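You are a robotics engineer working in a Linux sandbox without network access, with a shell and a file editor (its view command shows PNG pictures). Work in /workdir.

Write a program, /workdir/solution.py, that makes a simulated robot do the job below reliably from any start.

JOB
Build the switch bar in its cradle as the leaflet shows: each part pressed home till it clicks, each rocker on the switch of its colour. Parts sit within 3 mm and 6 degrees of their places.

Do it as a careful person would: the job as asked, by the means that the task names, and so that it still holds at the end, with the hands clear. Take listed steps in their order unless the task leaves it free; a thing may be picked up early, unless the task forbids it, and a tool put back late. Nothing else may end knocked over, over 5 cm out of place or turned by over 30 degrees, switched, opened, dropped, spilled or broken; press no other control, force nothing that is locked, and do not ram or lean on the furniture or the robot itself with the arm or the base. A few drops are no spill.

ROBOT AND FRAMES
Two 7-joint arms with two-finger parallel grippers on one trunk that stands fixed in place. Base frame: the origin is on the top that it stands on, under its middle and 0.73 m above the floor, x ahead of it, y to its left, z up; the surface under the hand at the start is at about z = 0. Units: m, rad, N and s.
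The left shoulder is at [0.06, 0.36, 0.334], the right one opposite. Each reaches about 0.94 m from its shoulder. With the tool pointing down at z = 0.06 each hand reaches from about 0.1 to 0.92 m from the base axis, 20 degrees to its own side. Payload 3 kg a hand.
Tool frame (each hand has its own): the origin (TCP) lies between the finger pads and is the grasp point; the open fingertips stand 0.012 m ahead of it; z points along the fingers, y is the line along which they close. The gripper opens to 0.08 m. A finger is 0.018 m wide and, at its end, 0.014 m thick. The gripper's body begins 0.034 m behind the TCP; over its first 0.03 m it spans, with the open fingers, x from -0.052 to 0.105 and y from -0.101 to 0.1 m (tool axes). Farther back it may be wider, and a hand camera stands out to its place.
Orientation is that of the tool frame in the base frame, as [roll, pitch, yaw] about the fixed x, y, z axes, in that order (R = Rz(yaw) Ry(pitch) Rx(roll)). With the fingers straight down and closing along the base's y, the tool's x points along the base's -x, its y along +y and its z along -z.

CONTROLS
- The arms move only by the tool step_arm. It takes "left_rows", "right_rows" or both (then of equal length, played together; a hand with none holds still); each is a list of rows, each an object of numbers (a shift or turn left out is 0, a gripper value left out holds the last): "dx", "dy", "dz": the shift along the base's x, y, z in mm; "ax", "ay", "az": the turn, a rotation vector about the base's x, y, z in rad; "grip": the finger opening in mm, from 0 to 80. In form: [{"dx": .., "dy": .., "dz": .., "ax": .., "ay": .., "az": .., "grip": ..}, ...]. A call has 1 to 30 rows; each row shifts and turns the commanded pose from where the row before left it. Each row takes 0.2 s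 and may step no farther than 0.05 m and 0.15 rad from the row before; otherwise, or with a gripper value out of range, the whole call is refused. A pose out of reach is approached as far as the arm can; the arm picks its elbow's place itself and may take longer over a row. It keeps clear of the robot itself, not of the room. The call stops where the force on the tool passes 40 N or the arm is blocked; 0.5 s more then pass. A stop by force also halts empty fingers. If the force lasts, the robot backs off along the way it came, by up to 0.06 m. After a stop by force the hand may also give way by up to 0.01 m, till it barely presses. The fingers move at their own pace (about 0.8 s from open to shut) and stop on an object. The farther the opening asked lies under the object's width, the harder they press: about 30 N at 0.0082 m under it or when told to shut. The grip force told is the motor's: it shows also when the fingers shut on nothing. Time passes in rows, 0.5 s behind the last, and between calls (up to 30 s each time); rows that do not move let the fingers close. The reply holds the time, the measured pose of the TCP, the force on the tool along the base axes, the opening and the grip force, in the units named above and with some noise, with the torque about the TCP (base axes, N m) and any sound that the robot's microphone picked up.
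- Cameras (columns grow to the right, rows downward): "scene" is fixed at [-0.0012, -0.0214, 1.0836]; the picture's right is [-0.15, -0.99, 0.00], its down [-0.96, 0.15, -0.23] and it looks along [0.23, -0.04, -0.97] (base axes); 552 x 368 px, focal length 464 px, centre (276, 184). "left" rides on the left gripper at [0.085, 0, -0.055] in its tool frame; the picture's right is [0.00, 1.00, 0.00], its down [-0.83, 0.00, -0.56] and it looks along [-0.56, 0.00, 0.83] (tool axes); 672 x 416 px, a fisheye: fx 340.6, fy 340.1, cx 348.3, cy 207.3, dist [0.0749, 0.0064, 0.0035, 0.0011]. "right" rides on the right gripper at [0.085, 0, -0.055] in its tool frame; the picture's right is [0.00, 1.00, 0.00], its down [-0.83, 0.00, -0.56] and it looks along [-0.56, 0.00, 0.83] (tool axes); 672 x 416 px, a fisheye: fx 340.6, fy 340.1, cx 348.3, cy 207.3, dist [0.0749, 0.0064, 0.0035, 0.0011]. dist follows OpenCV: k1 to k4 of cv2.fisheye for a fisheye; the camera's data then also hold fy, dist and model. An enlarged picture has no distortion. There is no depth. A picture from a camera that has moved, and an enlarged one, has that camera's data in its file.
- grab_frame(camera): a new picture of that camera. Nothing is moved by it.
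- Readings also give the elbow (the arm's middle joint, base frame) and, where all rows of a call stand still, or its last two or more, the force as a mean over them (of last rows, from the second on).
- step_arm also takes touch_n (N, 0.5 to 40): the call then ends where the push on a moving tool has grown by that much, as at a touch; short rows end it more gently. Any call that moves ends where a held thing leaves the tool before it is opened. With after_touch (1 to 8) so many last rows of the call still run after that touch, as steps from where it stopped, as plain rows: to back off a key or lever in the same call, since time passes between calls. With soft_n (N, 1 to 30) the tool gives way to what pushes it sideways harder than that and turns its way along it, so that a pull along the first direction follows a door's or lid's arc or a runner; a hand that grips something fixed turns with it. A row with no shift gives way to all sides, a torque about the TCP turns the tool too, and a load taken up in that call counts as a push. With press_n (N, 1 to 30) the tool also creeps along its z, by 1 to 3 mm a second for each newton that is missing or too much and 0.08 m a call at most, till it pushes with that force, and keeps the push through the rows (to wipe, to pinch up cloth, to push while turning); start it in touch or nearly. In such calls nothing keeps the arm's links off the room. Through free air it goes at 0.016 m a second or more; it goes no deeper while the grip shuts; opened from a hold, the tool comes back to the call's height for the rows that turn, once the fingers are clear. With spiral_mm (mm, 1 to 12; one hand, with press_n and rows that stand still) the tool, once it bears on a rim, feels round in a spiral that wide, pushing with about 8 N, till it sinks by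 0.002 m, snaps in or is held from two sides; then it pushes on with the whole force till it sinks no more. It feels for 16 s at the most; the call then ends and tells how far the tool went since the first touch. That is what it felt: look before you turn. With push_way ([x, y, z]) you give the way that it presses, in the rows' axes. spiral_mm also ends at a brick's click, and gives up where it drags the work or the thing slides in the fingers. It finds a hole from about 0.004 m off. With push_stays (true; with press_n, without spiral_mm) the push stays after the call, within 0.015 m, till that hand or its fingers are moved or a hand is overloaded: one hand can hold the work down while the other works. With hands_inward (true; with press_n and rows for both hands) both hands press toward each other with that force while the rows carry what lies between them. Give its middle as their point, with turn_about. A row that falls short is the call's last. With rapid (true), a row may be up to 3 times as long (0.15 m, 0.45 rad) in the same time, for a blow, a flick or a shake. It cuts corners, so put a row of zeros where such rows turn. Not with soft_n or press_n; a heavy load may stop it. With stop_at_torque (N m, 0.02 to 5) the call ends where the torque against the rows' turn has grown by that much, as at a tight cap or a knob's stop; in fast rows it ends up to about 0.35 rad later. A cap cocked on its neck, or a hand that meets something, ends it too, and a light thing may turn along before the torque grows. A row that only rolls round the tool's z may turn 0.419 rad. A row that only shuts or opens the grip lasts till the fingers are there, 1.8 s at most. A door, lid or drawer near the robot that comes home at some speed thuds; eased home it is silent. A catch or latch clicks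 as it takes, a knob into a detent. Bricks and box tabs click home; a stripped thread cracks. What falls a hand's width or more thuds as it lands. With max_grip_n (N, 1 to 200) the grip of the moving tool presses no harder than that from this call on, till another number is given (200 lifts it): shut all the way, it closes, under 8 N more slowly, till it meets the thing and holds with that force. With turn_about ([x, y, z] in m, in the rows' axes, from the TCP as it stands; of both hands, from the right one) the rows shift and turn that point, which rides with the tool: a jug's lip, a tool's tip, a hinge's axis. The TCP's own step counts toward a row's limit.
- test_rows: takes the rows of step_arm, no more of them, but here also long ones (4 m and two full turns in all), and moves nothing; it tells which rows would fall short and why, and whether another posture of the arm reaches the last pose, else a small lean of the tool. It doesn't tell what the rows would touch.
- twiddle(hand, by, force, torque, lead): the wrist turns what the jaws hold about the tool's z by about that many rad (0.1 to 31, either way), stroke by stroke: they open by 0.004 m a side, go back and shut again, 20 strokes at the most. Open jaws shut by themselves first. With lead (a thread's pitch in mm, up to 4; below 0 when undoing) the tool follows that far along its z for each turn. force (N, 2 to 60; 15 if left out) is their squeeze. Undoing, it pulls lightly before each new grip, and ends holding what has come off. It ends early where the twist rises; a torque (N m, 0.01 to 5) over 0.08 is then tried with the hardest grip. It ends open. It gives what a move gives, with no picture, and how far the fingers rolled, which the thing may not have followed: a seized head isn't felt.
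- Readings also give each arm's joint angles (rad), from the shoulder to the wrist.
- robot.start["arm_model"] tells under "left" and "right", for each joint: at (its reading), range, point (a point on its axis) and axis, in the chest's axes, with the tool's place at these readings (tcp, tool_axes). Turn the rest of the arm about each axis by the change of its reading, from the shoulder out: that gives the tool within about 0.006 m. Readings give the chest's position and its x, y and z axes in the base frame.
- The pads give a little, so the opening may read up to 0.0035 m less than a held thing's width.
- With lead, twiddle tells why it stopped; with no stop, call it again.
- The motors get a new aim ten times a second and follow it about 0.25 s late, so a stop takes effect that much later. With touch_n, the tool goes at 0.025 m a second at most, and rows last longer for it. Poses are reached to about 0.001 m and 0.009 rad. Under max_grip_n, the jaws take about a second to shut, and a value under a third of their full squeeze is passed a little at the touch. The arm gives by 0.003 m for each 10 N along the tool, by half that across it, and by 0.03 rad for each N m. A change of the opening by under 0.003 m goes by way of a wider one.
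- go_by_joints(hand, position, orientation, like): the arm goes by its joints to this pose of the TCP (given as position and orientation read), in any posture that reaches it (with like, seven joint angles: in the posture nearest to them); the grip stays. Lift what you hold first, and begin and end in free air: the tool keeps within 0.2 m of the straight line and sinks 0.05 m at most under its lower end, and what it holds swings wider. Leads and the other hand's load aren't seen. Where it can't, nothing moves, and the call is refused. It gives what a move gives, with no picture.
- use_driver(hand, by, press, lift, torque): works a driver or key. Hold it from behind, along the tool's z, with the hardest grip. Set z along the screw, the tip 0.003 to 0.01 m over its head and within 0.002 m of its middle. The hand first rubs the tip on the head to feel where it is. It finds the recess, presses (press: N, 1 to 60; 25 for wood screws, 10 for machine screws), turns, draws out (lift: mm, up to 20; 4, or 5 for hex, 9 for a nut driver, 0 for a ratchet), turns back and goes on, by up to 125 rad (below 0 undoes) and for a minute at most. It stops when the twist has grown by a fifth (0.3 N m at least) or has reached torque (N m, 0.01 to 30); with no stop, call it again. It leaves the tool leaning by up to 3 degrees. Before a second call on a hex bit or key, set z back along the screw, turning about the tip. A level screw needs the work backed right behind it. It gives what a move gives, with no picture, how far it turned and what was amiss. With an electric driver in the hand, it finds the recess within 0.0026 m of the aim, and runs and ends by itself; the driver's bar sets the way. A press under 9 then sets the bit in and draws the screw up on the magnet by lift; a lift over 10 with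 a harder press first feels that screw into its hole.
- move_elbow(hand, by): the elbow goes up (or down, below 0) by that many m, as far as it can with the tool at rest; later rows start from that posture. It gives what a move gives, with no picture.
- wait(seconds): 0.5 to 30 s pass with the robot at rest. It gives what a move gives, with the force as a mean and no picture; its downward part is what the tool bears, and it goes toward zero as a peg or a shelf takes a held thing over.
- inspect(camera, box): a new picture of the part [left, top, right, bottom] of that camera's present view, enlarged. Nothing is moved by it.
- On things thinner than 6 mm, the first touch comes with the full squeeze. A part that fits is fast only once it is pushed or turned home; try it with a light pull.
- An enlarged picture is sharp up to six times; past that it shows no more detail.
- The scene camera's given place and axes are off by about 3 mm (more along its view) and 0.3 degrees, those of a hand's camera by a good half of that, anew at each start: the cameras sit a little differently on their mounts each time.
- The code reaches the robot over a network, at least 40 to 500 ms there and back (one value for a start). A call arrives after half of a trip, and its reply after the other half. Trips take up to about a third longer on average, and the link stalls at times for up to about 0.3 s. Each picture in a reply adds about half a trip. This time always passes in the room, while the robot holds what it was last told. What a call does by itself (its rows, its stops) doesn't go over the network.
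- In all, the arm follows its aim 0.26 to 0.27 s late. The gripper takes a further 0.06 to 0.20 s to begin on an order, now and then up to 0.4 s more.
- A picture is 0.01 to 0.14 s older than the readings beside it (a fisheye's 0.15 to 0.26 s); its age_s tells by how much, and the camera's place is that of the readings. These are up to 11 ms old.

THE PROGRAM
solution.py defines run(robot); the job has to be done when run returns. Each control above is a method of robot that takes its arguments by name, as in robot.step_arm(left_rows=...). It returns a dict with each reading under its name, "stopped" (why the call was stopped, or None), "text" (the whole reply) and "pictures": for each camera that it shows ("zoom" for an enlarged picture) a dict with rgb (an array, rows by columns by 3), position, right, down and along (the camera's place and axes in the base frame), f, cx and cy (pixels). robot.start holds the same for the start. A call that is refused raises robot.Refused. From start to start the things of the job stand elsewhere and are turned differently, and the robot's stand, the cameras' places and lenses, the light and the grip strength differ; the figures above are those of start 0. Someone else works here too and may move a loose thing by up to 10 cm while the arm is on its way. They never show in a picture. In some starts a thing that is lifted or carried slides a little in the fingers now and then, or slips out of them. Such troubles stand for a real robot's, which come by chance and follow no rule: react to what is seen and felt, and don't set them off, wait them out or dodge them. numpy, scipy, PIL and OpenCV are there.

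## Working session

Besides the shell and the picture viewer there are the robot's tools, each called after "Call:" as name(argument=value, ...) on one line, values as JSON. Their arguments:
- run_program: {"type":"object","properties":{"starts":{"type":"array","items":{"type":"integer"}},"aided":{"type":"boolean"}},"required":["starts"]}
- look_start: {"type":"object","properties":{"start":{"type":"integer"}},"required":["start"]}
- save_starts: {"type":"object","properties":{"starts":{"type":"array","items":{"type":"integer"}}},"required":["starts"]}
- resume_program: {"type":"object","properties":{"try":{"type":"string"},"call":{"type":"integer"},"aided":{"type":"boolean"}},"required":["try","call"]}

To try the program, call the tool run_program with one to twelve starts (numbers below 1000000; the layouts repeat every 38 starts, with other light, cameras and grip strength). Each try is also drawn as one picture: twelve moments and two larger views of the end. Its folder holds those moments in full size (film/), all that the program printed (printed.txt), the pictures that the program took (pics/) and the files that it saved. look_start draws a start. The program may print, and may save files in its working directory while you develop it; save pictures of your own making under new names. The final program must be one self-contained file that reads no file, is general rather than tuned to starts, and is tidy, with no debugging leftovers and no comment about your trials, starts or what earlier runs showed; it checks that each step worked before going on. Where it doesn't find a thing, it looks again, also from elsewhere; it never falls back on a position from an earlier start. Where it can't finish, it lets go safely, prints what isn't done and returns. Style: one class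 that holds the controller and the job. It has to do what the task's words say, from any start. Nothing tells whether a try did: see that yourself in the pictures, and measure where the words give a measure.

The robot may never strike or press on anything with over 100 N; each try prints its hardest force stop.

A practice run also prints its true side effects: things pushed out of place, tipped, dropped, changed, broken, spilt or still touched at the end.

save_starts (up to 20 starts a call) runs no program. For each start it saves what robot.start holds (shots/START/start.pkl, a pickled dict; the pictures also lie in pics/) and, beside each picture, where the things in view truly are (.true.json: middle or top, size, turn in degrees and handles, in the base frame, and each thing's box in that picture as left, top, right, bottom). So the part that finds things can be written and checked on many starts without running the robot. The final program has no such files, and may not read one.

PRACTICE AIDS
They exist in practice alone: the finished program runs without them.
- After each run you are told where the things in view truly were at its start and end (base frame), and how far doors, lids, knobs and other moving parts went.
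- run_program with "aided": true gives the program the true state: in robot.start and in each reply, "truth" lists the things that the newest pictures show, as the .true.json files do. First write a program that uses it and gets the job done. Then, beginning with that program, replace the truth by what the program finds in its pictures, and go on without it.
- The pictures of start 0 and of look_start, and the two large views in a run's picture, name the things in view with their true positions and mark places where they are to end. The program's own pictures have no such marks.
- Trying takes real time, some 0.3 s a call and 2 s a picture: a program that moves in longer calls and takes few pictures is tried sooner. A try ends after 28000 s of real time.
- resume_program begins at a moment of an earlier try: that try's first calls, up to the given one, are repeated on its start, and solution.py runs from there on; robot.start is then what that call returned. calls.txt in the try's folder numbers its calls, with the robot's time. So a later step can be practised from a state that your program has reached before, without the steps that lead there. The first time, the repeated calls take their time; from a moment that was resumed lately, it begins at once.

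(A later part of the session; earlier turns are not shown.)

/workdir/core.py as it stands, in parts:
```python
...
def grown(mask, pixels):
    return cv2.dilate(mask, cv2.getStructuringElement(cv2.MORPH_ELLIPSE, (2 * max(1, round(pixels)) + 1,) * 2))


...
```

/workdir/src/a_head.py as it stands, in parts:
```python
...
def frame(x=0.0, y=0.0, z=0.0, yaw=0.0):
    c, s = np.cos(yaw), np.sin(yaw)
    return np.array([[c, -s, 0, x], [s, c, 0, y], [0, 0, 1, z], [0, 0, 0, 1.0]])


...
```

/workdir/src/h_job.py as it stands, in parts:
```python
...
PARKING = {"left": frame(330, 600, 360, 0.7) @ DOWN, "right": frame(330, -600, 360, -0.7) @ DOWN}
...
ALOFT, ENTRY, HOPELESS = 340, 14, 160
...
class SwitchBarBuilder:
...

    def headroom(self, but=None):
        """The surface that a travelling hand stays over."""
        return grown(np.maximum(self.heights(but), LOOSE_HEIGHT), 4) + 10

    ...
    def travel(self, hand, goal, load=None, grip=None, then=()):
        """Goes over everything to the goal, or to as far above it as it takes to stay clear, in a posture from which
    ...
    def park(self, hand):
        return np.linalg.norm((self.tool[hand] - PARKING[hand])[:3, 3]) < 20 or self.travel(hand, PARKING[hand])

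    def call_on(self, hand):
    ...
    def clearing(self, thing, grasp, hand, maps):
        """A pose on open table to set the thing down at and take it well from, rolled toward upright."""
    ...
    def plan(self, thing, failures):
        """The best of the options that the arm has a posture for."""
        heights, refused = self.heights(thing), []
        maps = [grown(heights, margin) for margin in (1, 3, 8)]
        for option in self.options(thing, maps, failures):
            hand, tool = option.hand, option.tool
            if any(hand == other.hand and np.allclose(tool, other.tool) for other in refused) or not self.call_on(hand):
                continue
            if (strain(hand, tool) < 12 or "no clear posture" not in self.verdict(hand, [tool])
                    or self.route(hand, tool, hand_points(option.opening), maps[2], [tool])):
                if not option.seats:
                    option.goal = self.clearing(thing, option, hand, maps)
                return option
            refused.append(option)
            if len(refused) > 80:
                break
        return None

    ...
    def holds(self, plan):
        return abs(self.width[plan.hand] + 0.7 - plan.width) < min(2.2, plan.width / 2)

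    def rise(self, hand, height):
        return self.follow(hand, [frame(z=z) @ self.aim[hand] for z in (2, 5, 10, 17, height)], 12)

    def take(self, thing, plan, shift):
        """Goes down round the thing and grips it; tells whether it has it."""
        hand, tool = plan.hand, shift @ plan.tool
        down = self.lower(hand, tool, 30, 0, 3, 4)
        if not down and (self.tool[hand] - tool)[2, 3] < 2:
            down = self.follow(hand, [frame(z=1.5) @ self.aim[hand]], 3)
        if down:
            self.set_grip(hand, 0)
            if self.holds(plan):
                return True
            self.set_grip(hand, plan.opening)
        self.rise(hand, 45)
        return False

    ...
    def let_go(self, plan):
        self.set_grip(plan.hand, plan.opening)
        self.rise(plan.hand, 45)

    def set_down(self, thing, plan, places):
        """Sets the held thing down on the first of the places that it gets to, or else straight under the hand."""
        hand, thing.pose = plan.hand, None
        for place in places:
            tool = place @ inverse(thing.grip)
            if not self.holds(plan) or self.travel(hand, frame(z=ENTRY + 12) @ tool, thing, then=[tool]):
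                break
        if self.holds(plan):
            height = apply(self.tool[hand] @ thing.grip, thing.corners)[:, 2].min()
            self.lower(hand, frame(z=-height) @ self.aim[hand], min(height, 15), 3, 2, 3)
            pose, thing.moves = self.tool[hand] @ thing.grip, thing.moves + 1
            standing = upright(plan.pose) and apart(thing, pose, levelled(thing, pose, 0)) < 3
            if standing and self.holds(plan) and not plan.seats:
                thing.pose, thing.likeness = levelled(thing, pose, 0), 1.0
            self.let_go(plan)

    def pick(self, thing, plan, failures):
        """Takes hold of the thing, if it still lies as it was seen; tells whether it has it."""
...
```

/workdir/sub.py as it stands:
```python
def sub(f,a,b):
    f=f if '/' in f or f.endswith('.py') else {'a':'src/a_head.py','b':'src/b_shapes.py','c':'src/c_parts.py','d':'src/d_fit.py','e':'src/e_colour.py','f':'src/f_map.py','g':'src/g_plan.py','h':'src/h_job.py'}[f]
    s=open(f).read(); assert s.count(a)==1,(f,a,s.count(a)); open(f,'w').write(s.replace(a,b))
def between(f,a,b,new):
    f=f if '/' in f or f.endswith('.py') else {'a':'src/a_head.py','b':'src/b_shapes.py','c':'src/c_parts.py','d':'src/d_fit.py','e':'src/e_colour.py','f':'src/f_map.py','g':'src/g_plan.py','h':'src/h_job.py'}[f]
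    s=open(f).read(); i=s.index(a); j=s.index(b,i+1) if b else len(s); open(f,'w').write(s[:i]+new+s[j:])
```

```bash
cd /workdir; cat src/e_colour.py src/f_map.py src/i_run.py; awk '$2>570 && $2<600' runs/043_start32/calls.txt | awk '{printf "%s %s %s | ", $1,$2,$4}'
```

```text
# ---------------------------------------------------------------- finding parts by colour and outline

WOOD = np.array([0.45, -0.41])


def chroma(view):
    return np.dstack([view.log[..., 0] - view.log[..., 1], view.log[..., 2] - view.log[..., 1]])


def colour_cast(views):
    """How far the table's colour in these pictures lies from that of wood in white light."""
    tints = np.vstack([chroma(view)[::4, ::4].reshape(-1, 2) for view in views])
    return np.median(tints[np.linalg.norm(tints - WOOD, axis=1) < 0.28], axis=0) - WOOD


def colour_maps(view, cast):
    """For each colour, how likely each pixel has it; also each pixel's brightness against the table round it."""
    a, b = cv2.GaussianBlur(chroma(view) - cast.astype(np.float32), (0, 0), 0.8).transpose(2, 0, 1)
    redness, warmth, light = a + 1.15 * b, a - b, view.log.mean(-1)
    wood = ramp(np.abs(redness), 0.3, 0.2) * ramp(warmth, 0.36, 0.52)
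    span = 22 * view.focal / view.camera[2, 3]

    def table(values):
        small = cv2.resize(np.dstack([values * wood, wood + 1e-6]), None, fx=1 / 8, fy=1 / 8,
                           interpolation=cv2.INTER_AREA)
        near = cv2.GaussianBlur(small, (0, 0), span / 8) + 0.01 * small.mean((0, 1))
        return cv2.resize(near[..., 0] / near[..., 1], values.shape[::-1])

    glow = np.exp(view.log[..., 0]) - np.exp(view.log[..., 2] - cast[1] + cast[0]).astype(np.float32)
    orange = np.maximum(ramp(glow / table(glow), 1.3, 1.7), ramp(warmth - table(warmth), 0.45, 0.75))
    orange *= ramp(redness, 0.45, 0.25) * ramp(a, 0.45, 0.6)
    tone = light - table(light)
    bare = ramp(np.abs(redness), 0.3, 0.2) * ramp(warmth, 0.3, 0.46) * ramp(tone, -0.75, -0.55)
    return dict(wood=wood * (1 - orange), bare=bare * (1 - orange), tone=tone, orange=orange,
                red=ramp(redness, 0.25, 0.45) * ramp(a, 0.25, 0.4), blue=ramp(warmth, -0.15, -0.35),
                green=ramp(a + 0.5 * b, -0.06, -0.16) * ramp(b, 0.25, 0.1), warm=ramp(warmth, 0.4, 0.7),
                plain=ramp(warmth, 0.55, 0.38) * ramp(warmth, -0.3, -0.15))


def silhouette(view, body, pose, size=None, origin=0, scale=1.0):
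    mask = np.zeros(size or view.rgb.shape[:2], np.uint8)
    for hull in body.hulls:
        pixels = ((project(view, apply(pose, hull)) + 0.5) * scale - 0.5 - origin).clip(-2e4, 2e4)
        cv2.fillConvexPoly(mask, cv2.convexHull(np.rint(pixels * 16).astype(np.int32)), 1, shift=4)
    return mask


def sample(view, image, points):
    pixels = project(view, points).astype(np.float32).reshape(1, -1, 2)
    return cv2.remap(image.astype(np.float32), pixels, None, cv2.INTER_LINEAR, borderMode=cv2.BORDER_REPLICATE)[0]


def grown(mask, pixels):
    return cv2.dilate(mask, cv2.getStructuringElement(cv2.MORPH_ELLIPSE, (2 * max(1, round(pixels)) + 1,) * 2))


def unhidden(view):
    """The pixels that the fingers don't cover."""
    return 1 - silhouette(view, shape(hulls=gripper(view.width, 1.5).hulls[:8]), view.tool)


def without(view, thing, others):
    """The view with the other things left out, but for where they show the thing's colour and aren't of it."""
    free, margin = view.free.copy(), 2.5 * view.focal / view.camera[2, 3]
    alike = [other for other in others if other.colour == thing.colour]
    for group, where in ((alike, True), (others, view.maps[thing.colour] < 0.5)):
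        cover = functools.reduce(np.maximum, (silhouette(view, other.body, other.pose) for other in group), 0 * free)
        free[(grown(cover, margin) > 0) & where] = 0
    return Record(**{**vars(view), "free": free})


def overlays(view, thing, turned, aim, grain, half):
    """Lays the thing's silhouette in each of the turned poses over the picture, out to half grains from the aim.

    Gives maps of how well it covers a patch of its colour, and the picture's pixel and step at their middle.
    """
    scale = np.linalg.norm(aim - view.camera[:3, 3]) / view.focal / grain
    own = np.where(view.free, view.maps[thing.colour], 0.4).astype(np.float32)
    own = cv2.resize(own, None, fx=scale, fy=scale, interpolation=cv2.INTER_AREA)
    pad, middle = int(0.58 * np.linalg.norm(thing.size) / grain + 5), project(view, aim)
    cell = (middle + 0.5) * scale - 0.5
    patch = cv2.warpAffine(own, np.float32(np.c_[np.eye(2), half + pad - cell]), (2 * (half + pad) + 1,) * 2,
                           borderValue=0.4)

    def overlay(pose):
        mask = silhouette(view, thing.body, centred(thing, pose, aim), (2 * pad + 1,) * 2, cell - pad, scale)
        ring = grown(mask, 2.5) - mask
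        return cv2.matchTemplate(patch, np.float32(mask / max(mask.sum(), 1) - ring / max(ring.sum(), 1)), cv2.TM_CCORR)

    return map(overlay, turned), middle, 1 / scale


def centred(thing, pose, point):
    return frame(*(point - apply(pose, thing.middle))) @ pose


def outline_matches(view, thing, lies, near=None, radius=None):
    """Poses at which the thing's silhouette covers a patch of its colour, near a place or anywhere in the view."""
    reach, height = np.linalg.norm(thing.size) / 2, apply(lies[0], thing.middle)[2]
    if near is None:
        aim, grain = on_level(view, np.array(view.rgb.shape[1::-1]) / 2, height), max(2.0, reach / 28)
        radius = max(view.rgb.shape) / 2 * np.linalg.norm(aim - view.camera[:3, 3]) / view.focal
    else:
        aim, grain = np.r_[near[:2], height], max(0.9, reach / 45)
    step, half = 2 * np.pi / (36 if reach > 30 else 16) / (1 if near is None else 2), int(radius / grain) + 1
    turned = [frame(yaw=yaw) @ lie for lie in lies
              for yaw in np.arange(0, np.clip(thing.period - 0.01, 0.01, 3.13) if abs(lie[2, 2]) > 0.99 else 6.27, step)]
    scores, middle, pixel_step = overlays(view, thing, turned, aim, grain, half)
    scores, found = np.array(list(scores)), []
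    best = scores.max(0)
    for row, column in np.argwhere((best == ndimage.maximum_filter(best, 15)) & (best > 0.2)):
        point = on_level(view, middle + np.array([column - half, row - half]) * pixel_step, height)
        found.append((best[row, column], centred(thing, turned[scores[:, row, column].argmax()], point)))
    return sorted(found, key=lambda match: -match[0])


def marks_seen(view, thing, pose):
    """How well the thing's dots, screws or holes show where they belong; a half for those out of sight."""
    if not thing.marks:
        return 1.0
    points = np.array([point for point, _ in thing.marks], float)
    world, eye = apply(pose, points), view.camera[:3, 3]
    face = np.median(sample(view, view.maps["tone"], apply(pose, circle(8) * 7 + points.mean(0))))
    maps = dict(view.maps, dark=ramp(face - view.maps["tone"], 0.1, 0.45), other=1 - view.maps[thing.colour])
    shown = [sample(view, maps[colour], point)[0] for point, (_, colour) in zip(world, thing.marks)]
    pixels = project(view, world)
    unseen = (hidden(points + 0.5 * Z, apply(inverse(pose), eye), thing.body.boxes) | (pixels < 0).any(1)
              | (pixels >= view.rgb.shape[1::-1]).any(1) | (sample(view, view.free, world) < 0.5))
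    return np.where(unseen, 0.5, shown).mean()


def likeness(view, thing, pose, agreement):
    """How surely the picture shows this thing at this pose, from 0 to 1."""
    per_mm = view.focal / np.linalg.norm(pose[:3, 3] - view.camera[:3, 3])
    mask, free = silhouette(view, thing.body, pose), view.free
    inside, ring = (mask & free) > 0, ((grown(mask, 4 * per_mm) - grown(mask, per_mm)) & free) > 0
    corners = project(view, apply(pose, np.vstack(thing.body.hulls)))
    whole = ((corners > 0) & (corners < view.rgb.shape[1::-1])).all(1).mean() * inside.sum() / max(mask.sum(), 1)
    if inside.sum() < 20 or ring.sum() < 20:
        return 0.0
    own = view.maps[thing.colour]
    filled = 0.6 if thing.kind == "strip" else 0.8
    score = ramp(own[inside].mean() - 0.6 * own[ring].mean(), 0.1, filled) * (0.15 + 0.85 * agreement)
    score *= (0.6 + 0.4 * whole) * (0.4 + 0.6 * marks_seen(view, thing, pose))
    score *= 0.3 + 0.7 * ramp(view.maps["wood"][ring].mean(), 0, 0.5)
    if thing.tone is not None:
        tone = np.percentile(view.maps["tone"][inside], 70)
        score *= 0.2 + 0.8 * np.exp(-0.5 * ((tone - thing.tone) / 0.42) ** 2)
    return score


def settle(view, thing, pose, others=()):
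    """Brings a rough pose onto the picture's edges. Gives the likeness and the pose."""
    reach, middle = np.linalg.norm(thing.size) / 2, apply(pose, thing.middle)
    round_now = thing.period == 0 and abs(pose[2, 2]) > 0.99
    yaws = [0] if round_now else np.arange(-4, 5) * min(3 * DEG, 1.3 / reach)
    _, pose = search(view, thing.body, pose, (X, Y), 3 + reach / 25, [turn(Z * a, middle) @ pose for a in yaws], others)
    pose, agreement = refine([view], thing.body, pose, [3, 3, 0, 0, 0, 0 if round_now else 0.1], others)
    if thing.period > np.pi:
        pose = max(pose, pose @ frame(yaw=np.pi), key=lambda p: marks_seen(view, thing, p))
    return likeness(view, thing, pose, agreement), pose


def sighting(view, thing, lies, near, radius):
    """The likeness and pose of the thing's best match in the view near a place."""
    rough = [match for lie in lies for match in outline_matches(view, thing, [lie], near, radius)[:1]]
    rough = [pose for score, pose in rough if score > max(match[0] for match in rough) - 0.2]
    return max([settle(view, thing, pose) for pose in rough] + [(0.0, None)], key=lambda match: match[0])


def sightings(views, thing, lies, most):
    """The likeliest places of the thing anywhere in the views, best first, as likeness and pose."""
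    rough = [(score, pose, view) for view in views for score, pose in outline_matches(view, thing, lies)]
    rough.sort(key=lambda match: -match[0])
    found = [sighting(view, thing, lies, apply(pose, thing.middle), 9) for _, pose, view in rough[:most]]
    return sorted((match for match in found if match[0] > 0), key=lambda match: -match[0])


def attitudes(thing):
    """Turns that come near to every way that the thing may lie after a fall."""
    if thing.long:
        tilts = [turn(Y * pitch * DEG) @ turn(X * roll * DEG)
                 for pitch in (0, -8, 8) for roll in (0, -15, 15, -30, 30)]
        return [frame(yaw=yaw * DEG) @ tilt for tilt in tilts for yaw in range(0, 180, 5)]
    tilts = [turn(X * tilt * np.pi / 8) @ frame(yaw=spin * DEG) for tilt in range(9)
             for spin in range(0, 180 if thing.period and tilt % 8 else 1, 30)]
    return [frame(yaw=yaw * DEG) @ tilt for tilt in tilts for yaw in range(0, 360, 12 if thing.kind == "strip" else 18)]


def rough_poses(views, thing, near):
    """For each attitude the place round a point at which the thing's silhouette suits all the views; best first."""
    turned, grain = attitudes(thing), 2.2 if thing.long else 1.2
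    steps = np.arange(-11, 12) * 1.7 * grain
    points = np.array(list(itertools.product(near[0] + steps, near[1] + steps, np.arange(4, 66, 2.0))))
    scores, half = np.zeros((len(turned), len(points)), np.float32), 40
    for view in views:
        maps, middle, pixel_step = overlays(view, thing, turned, np.r_[near[:2], 18], grain, half)
        columns, rows = (np.rint((project(view, points) - middle) / pixel_step).astype(int) + half).clip(0, 2 * half).T
        for score, overlay in zip(scores, maps):
            score += overlay[rows, columns] / len(views)
    found = []
    for score, pose in zip(scores, turned):
        gap = points[:, 2] + apply(centred(thing, pose, 0 * Z), thing.corners)[:, 2].min()
        score -= np.where(gap < -1.5, 1, gap / 500)
        found.append((score.max(), centred(thing, pose, points[score.argmax()])))
    return sorted(found, key=lambda match: -match[0])


def apart(thing, pose, other):
    """How far two poses lie from each other, at the corners of the thing's outline."""
    corners = solid(*thing.size / 2).hulls[0] + thing.middle
    return min(np.linalg.norm(apply(twin, corners) - apply(other, corners), axis=1).max()
               for twin in twins(thing, pose, 24))


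def rested(thing, pose):
    """The pose with the thing tipped onto the nearest of the faces that it can rest on."""
    faces = ConvexHull(thing.corners - thing.middle).equations
    normals, depths = faces[:, :3], faces[:, 3]
    steady = normals[(depths - normals * depths[:, None] @ normals.T).max(1) < 0.05] @ pose[:3, :3].T
    down = steady[steady[:, 2].argmin()]
    return turn(unit(np.cross(Z, down)) * np.arccos(min(-down[2], 1)), apply(pose, thing.middle)) @ pose


def locate(views, thing, near, others):
    """How surely the views show the thing near a point, and its pose there, however it lies."""
    support, points = grown(height_map(others), 3), np.vstack([thing.corners, lattice(thing.body)])

    def fits_from(pose, reaches):
        for tilt in (0.2, 0):
            pose, agreement = refine(views, thing.body, pose, [3, 3, 3, tilt, tilt, 0.2], others, reaches)
            shown = sum(edge_points(view, thing.body, pose, others).weight.sum() for view in views)
            score = np.mean([likeness(view, thing, pose, agreement) for view in views])
            unrest = max(-apply(pose, points)[:, 2].min(), -overlap(support, points, pose))
            yield Record(pose=pose, score=score, merit=score * shown ** 0.2 * (1.3 - tilt - ramp(unrest, 1.5, 5)))
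            pose, reaches = rested(thing, pose), reaches[-4:]

    starts = []
    for _, pose in rough_poses(views, thing, near)[:200]:
        if len(starts) < 14 and all(apart(thing, pose, other) > 9 for other in starts):
            starts.append(pose)
    fits = [fit for pose in starts for fit in fits_from(pose, (4, 3, 2, 1.2, 0.7, 0.4))]
    flips = [np.pi * Z] if thing.long else [0 * X, np.pi * X] + [a * np.pi / 2 for a in (X, -X, Y, -Y)]
    for _ in range(2):
        best = max(fits, key=lambda fit: fit.merit).pose
        starts = [best @ turn(flip, thing.middle) for flip in flips]
        starts += [centred(thing, frame(yaw=heading(best)), apply(best, thing.middle))]
        fits += [fit for pose in starts for fit in fits_from(pose, (2.5, 1.5, 0.8, 0.4))]
    best = max(fits, key=lambda fit: fit.merit)
    return best.score, best.pose


# ---------------------------------------------------------------- a map of heights, with a cell for each mm

MAP_CORNER, MAP_CELLS = np.array([-120, -700]), (900, 1400)
LOOSE_HEIGHT, LEAFLET_HEIGHT, LEAFLET_SLOPE = 30, 270, np.tan(62 * DEG)


def height_map(things):
    heights = np.zeros(MAP_CELLS, np.float32)
    for hull in sorted((apply(pose, h) for body, pose in things for h in body.hulls), key=lambda h: h[:, 2].max()):
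        cells = np.rint((hull[:, :2] - MAP_CORNER)[:, ::-1] * 16).astype(np.int32)
        cv2.fillConvexPoly(heights, cv2.convexHull(cells), float(hull[:, 2].max()), shift=4)
    return heights


def heights_under(heights, points):
    cells = np.clip(np.rint(points[..., :2] - MAP_CORNER).astype(int), 0, np.array(MAP_CELLS) - 1)
    return heights[cells[..., 0], cells[..., 1]]


def overlap(heights, points, pose):
    """How far the deepest of the points lies under the map's surface."""
    world = apply(pose, points)
    return (heights_under(heights, world) - world[:, 2]).max()


def clutter_map(views, known):
    """The heights of all that isn't bare table or a known thing. What runs on far away is taken for a leaflet."""
    seen = np.zeros(MAP_CELLS + (2,), np.uint8)
    for view in views:
        explained = grown(np.max([silhouette(view, *thing) for thing in known], 0), 4 * view.focal / view.camera[2, 3])
        layers = np.dstack([(view.maps["bare"] > 0.5) | explained, view.free]) * view.free[..., None]
        pixels = np.array([[0, 0], [0, 600], [600, 600], [600, 0]], np.float32)
        cells = np.float32(on_level(view, pixels, 0)[:, 1::-1] - MAP_CORNER[::-1])
        seen |= cv2.warpPerspective(layers, cv2.getPerspectiveTransform(pixels, cells), MAP_CELLS[::-1],
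                                    flags=cv2.INTER_NEAREST)
    bare, shown = seen[..., 0], seen[..., 1]
    patches, _ = ndimage.label(1 - grown(1 - bare, 3))
    other = grown(1 - grown(np.uint8(patches == np.bincount(patches[patches > 0]).argmax()), 6), 3)
    rows = np.arange(MAP_CELLS[0])[:, None]
    since = np.maximum.accumulate(np.where(other, -1, rows))
    until = np.minimum.accumulate(np.where(other, MAP_CELLS[0], rows)[::-1])[::-1]
    leaflet = (since > 0) & (until - since > 120) & (np.take_along_axis(shown, np.minimum(since + 15, rows[-1]), 0) > 0)
    leaflet = cv2.morphologyEx(np.uint8(leaflet), cv2.MORPH_OPEN, np.ones((1, 31), np.uint8))
    slope = np.minimum((rows - since) * LEAFLET_SLOPE, LEAFLET_HEIGHT)
    return (other * np.where(leaflet, slope, LOOSE_HEIGHT)).astype(np.float32)


def run(robot):
    SwitchBarBuilder(robot).build()
318 572.1 step_arm | 319 573.6 step_arm | 320 573.8 inspect | 321 575.8 step_arm | 322 576.0 test_rows | 323 576.8 step_arm | 324 577.0 test_rows | 325 580.3 step_arm | 326 580.4 inspect | 327 581.4 test_rows | 328 588.0 step_arm | 329 592.7 step_arm | 330 594.2 move_elbow | 331 594.4 test_rows | 332 597.1 step_arm | 333 597.2 inspect | 334 598.6 test_rows | 
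```

```bash
cd /workdir; awk '$2>136 && $2<165' runs/043_start37/calls.txt | awk '{printf "%s %s %s | ", $1,$2,$4}'; echo; sed -n '/== red strip/,/take False/p' runs/043_start37/log.txt | cut -c1-200; grep -l "was blocked" runs/*/log.txt; grep -h "was blocked" runs/*/log.txt | cut -c1-140; ls runs/043_start37/film | head -20
```

```text
69 136.9 step_arm | 70 138.6 step_arm | 71 138.8 inspect | 72 139.4 test_rows | 73 145.0 step_arm | 74 145.3 inspect | 75 147.4 step_arm | 76 150.3 step_arm | 77 152.3 step_arm | 78 152.9 test_rows | 79 153.1 test_rows | 80 160.7 step_arm | 81 161.7 step_arm | 82 163.2 move_elbow | 83 163.5 test_rows | 
== red strip t 138.6
 plan t=138.6 right seats=True cost 1 strain 1 pitch 0 roll 0 w9 open 21 at [102.3 -76.3   0. ] tests 0 cpu 0
 hover v19 True [ 0.6  0.2  0.   0.   0.  -0.1]
   ! 150.3 ["stopped in row 9 (right hand): the arm was blocked (arm near the robot's body); the commanded pose is now the measured one"]
  ## EVENT blocked
   ! 152.3 ['right hand out of reach, approached as far as the arm can: row 6 (row 6: joint 4 at its end (1 is at the shoulder); short by 0.005 m and 0.0 rad)']
  ## EVENT reach
 take False w 20.7 [  0.7  -0.4 -44.3  -0.   -0.2   0.1]
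runs/029_start11/log.txt
runs/029_start13/log.txt
runs/031_start19/log.txt
runs/034_start26/log.txt
runs/043_start37/log.txt
   ! 180.1 ['the left wrist leant on something, up to 72 N', 'hardest press of base, trunk or arm so far: 43 N', 'stops so far: 1', 'stopped
   ! 241.3 ['the right wrist leant on something, up to 40 N', 'hardest press of base, trunk or arm so far: 43 N', 'stops so far: 2', 'stoppe
   ! 462.2 ['the right wrist leant on something, up to 69 N', 'hardest press of base, trunk or arm so far: 69 N', 'stops so far: 3', 'stoppe
   ! 648.8 ["right hand out of reach, approached as far as the arm can: row 2 (row 2: the arm would meet the robot's body; short by 0.021 m 
   ! 563.5 ['stops so far: 1', "stopped in row 11 (right hand): the arm was blocked (arm near the robot's body); the commanded pose is now t
   ! 634.6 ['stops so far: 2', "stopped in row 4 (left hand): the arm was blocked (arm near the robot's body); the commanded pose is now the
   ! 655.9 ['stops so far: 3', "stopped in row 3 (left hand): the arm was blocked (arm near the robot's body); the commanded pose is now the
   ! 657.0 ['stops so far: 4', "stopped in row 2 (left hand): the arm was blocked (arm near the robot's body); the commanded pose is now the
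   ! 213.9 ['stops so far: 1', "stopped in row 9 (right hand): the arm was blocked (arm near the robot's body); the commanded pose is now th
   ! 150.3 ["stopped in row 9 (right hand): the arm was blocked (arm near the robot's body); the commanded pose is now the measured one"]
00_0s.png
01_38s.png
02_64s.png
03_109s.png
04_153s.png
05_212s.png
06_271s.png
07_379s.png
08_522s.png
09_684s.png
10_753s.png
11_868s.png
```

```bash
cd /workdir; grep -c "leant\|hardest press" runs/0[34]*/log.txt | grep -v ":0"; python - <<'E'
from sub import *
sub('h','''        return np.linalg.norm((self.tool[hand] - PARKING[hand])[:3, 3]) < 20 or self.travel(hand, PARKING[hand])
''','''        parked = np.linalg.norm((self.tool[hand] - PARKING[hand])[:3, 3]) < 20
        return parked or self.travel(hand, PARKING[hand]) or self.travel(hand, PARKING[hand])
''')
sub('h','''    def rise(self, hand, height):''','''    def is_empty(self, hand):
        return self.width[hand] < 1

    def rise(self, hand, height):''')
sub('h','''            if not self.holds(plan) or self.travel(hand, frame(z=ENTRY + 12) @ tool, thing, then=[tool]):
                break
        if self.holds(plan):
''','''            if self.is_empty(hand) or self.travel(hand, frame(z=ENTRY + 12) @ tool, thing, then=[tool]):
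                break
        if not self.is_empty(hand):
''')
sub('h','''            self.let_go(plan)

    def pick''','''        self.let_go(plan)

    def pick''')
sub('h','''            if self.holds(plan):
                heights = self.heights(thing)
                plan.goal = self.clearing(thing, plan, hand, [grown(heights, margin) for margin in (1, 3, 8)])
''','''        if plan.seats and not self.is_empty(hand):
            plan.goal = self.clearing(thing, plan, hand, self.maps(thing))
''')
sub('h','''        heights, refused = self.heights(thing), []
        maps = [grown(heights, margin) for margin in (1, 3, 8)]
''','''        maps, refused = self.maps(thing), []
''')
sub('h','''    def headroom(self, but=None):''','''    def maps(self, but):
        """The heights of all the other things, with a narrow, a middling and a wide margin round them."""
        heights = self.heights(but)
        return [grown(heights, margin) for margin in (1, 3, 8)]

    def headroom(self, but=None):''')
E
sed -n '/def set_down/,/def build/p' src/h_job.py
```

```text
runs/031_start36/log.txt:2
    def set_down(self, thing, plan, places):
        """Sets the held thing down on the first of the places that it gets to, or else straight under the hand."""
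        hand, thing.pose = plan.hand, None
        for place in places:
            tool = place @ inverse(thing.grip)
            if self.is_empty(hand) or self.travel(hand, frame(z=ENTRY + 12) @ tool, thing, then=[tool]):
                break
        if not self.is_empty(hand):
            height = apply(self.tool[hand] @ thing.grip, thing.corners)[:, 2].min()
            self.lower(hand, frame(z=-height) @ self.aim[hand], min(height, 15), 3, 2, 3)
            pose, thing.moves = self.tool[hand] @ thing.grip, thing.moves + 1
            standing = upright(plan.pose) and apart(thing, pose, levelled(thing, pose, 0)) < 3
            if standing and self.holds(plan) and not plan.seats:
                thing.pose, thing.likeness = levelled(thing, pose, 0), 1.0
        self.let_go(plan)

    def pick(self, thing, plan, failures):
        """Takes hold of the thing, if it still lies as it was seen; tells whether it has it."""
        hand, planned = plan.hand, thing.pose if thing.period else plan.pose
        thing.pose = planned
        if not self.travel(hand, frame(z=HOVER[thing.long]) @ plan.tool, grip=plan.opening, then=[plan.tool]):
            failures.append(plan)
            return False
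        if not self.look_closely(hand, thing):
            thing.pose = None
            return False
        if np.abs(apply(thing.pose, thing.corners) - apply(planned, thing.corners)).max() > 4:
            return False
        if self.take(thing, plan, thing.pose @ inverse(planned)):
            if not plan.seats:
                thing.grip = plan.grip
                return True
            if self.learn_grip(thing, plan) or sum(repetition(failed, hand, plan.tool) > 0 for failed in failures) > 1:
                return True
            self.let_go(plan)
            thing.pose = None
        failures.append(plan)
        return False

    def deliver(self, thing, plan):
        """Carries the held thing to its goal; tells whether that is its seat and it is home there."""
        hand, origin, target = plan.hand, self.tool[plan.hand] @ thing.grip, plan.goal @ inverse(thing.grip)
        self.rise(hand, 24)
        if plan.seats and self.holds(plan):
            arrived = self.travel(hand, frame(z=ENTRY + 12) @ target, thing, then=[target])
            if arrived and self.holds(plan) and self.press_home(thing, plan):
                thing.pose = plan.goal
                self.rise(hand, 45)
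                self.follow(hand, [frame(z=30) @ self.aim[hand]], 12, grip=80)
                return self.seen_in_seat(hand, thing) or self.look_again(hand, thing)
        if plan.seats and not self.is_empty(hand):
            plan.goal = self.clearing(thing, plan, hand, self.maps(thing))
        self.set_down(thing, plan, [plan.goal, origin])
        return False

    def fit(self, thing):
        """Brings one part home, wherever it gets to on the way; tells whether it did."""
        failures, last_seen = [], self.bar[:3, 3]
        for _ in range(20):
            if thing.moves > 6 or thing.pose is None and not self.find(thing, last_seen):
                break
            last_seen, plan = thing.pose[:3, 3], self.plan(thing, failures)
            if plan is None:
                break
            if self.pick(thing, plan, failures):
                thing.home, last_seen = self.deliver(thing, plan), self.tool[plan.hand][:3, 3]
                if thing.home:
                    break
        return thing.home

    def build(self):
```

Call:
look_start(start=55)

```text
time_s: 0.0
left_position: [0.4852, 0.003, 0.3138]
left_orientation: [-3.142, 0.002, -3.14]
left_wrist_force: [-0.4, -0.8, -0.1]
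left_wrist_torque: [0.01, -0.01, 0.0]
left_width: 0.0799
left_finger_force: 0.1
left_joint angles: [0.581, 0.04, 0.119, 2.068, -0.007, 1.031, 0.705]
left_elbow: [0.1338, 0.3017, 0.6462]
right_position: [0.4559, -0.4268, 0.3479]
right_orientation: [-3.141, 0.0, 3.142]
right_wrist_force: [-0.1, 0.6, 0.2]
right_wrist_torque: [0.0, 0.0, -0.02]
right_width: 0.08
right_finger_force: 0.0
right_joint angles: [-0.164, -0.461, -0.003, 2.498, -0.002, 1.105, -0.168]
right_elbow: [-0.0064, -0.3488, 0.6556]
chest position: [0.0001, 0.0, 0.334]
chest axes: [[1.0, 0.0004, 0.0], [-0.0004, 1.0, 0.0], [0.0, 0.0, 1.0]]
pictures: runs/044_start55/pics/000_scene.png, runs/044_start55/pics/000_right.png, runs/044_start55/pics/000_left.png
```

```bash
cd /workdir; ls; wc -l src/*; ls runs | tail -5
```

```text
__pycache__
ba.py
col.py
core.py
dbg.py
dev.py
dots.py
e0.py
e1.py
e2.py
e3.py
e4.py
e5.py
ed1.py
ed2.py
ed3.py
ed4.py
ed5.py
ed6.py
ed7.py
ed8.py
ex.py
ik.py
lay.py
lib.py
meas.py
mk.py
pics
plotlay.py
runs
sheet.py
shots
solution.py
src
start0
sub.py
survey_sol.py
t1.py
t10.py
t11.py
t12.py
t13.py
t14.py
t15.py
t16.py
t17.py
t18.py
t19.py
t2.py
t20.py
t21.py
t22.py
t23.py
t24.py
t25.py
t3.py
t4.py
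t5.py
t6.py
t7.py
t8.py
t9.py
v
x1.py
x2.py
   59 src/a_head.py
   89 src/b_shapes.py
  103 src/c_parts.py
  188 src/d_fit.py
  251 src/e_colour.py
   47 src/f_map.py
  246 src/g_plan.py
  594 src/h_job.py
    4 src/i_run.py
 1581 total
043_start31
043_start32
043_start34
043_start37
044_start55
```

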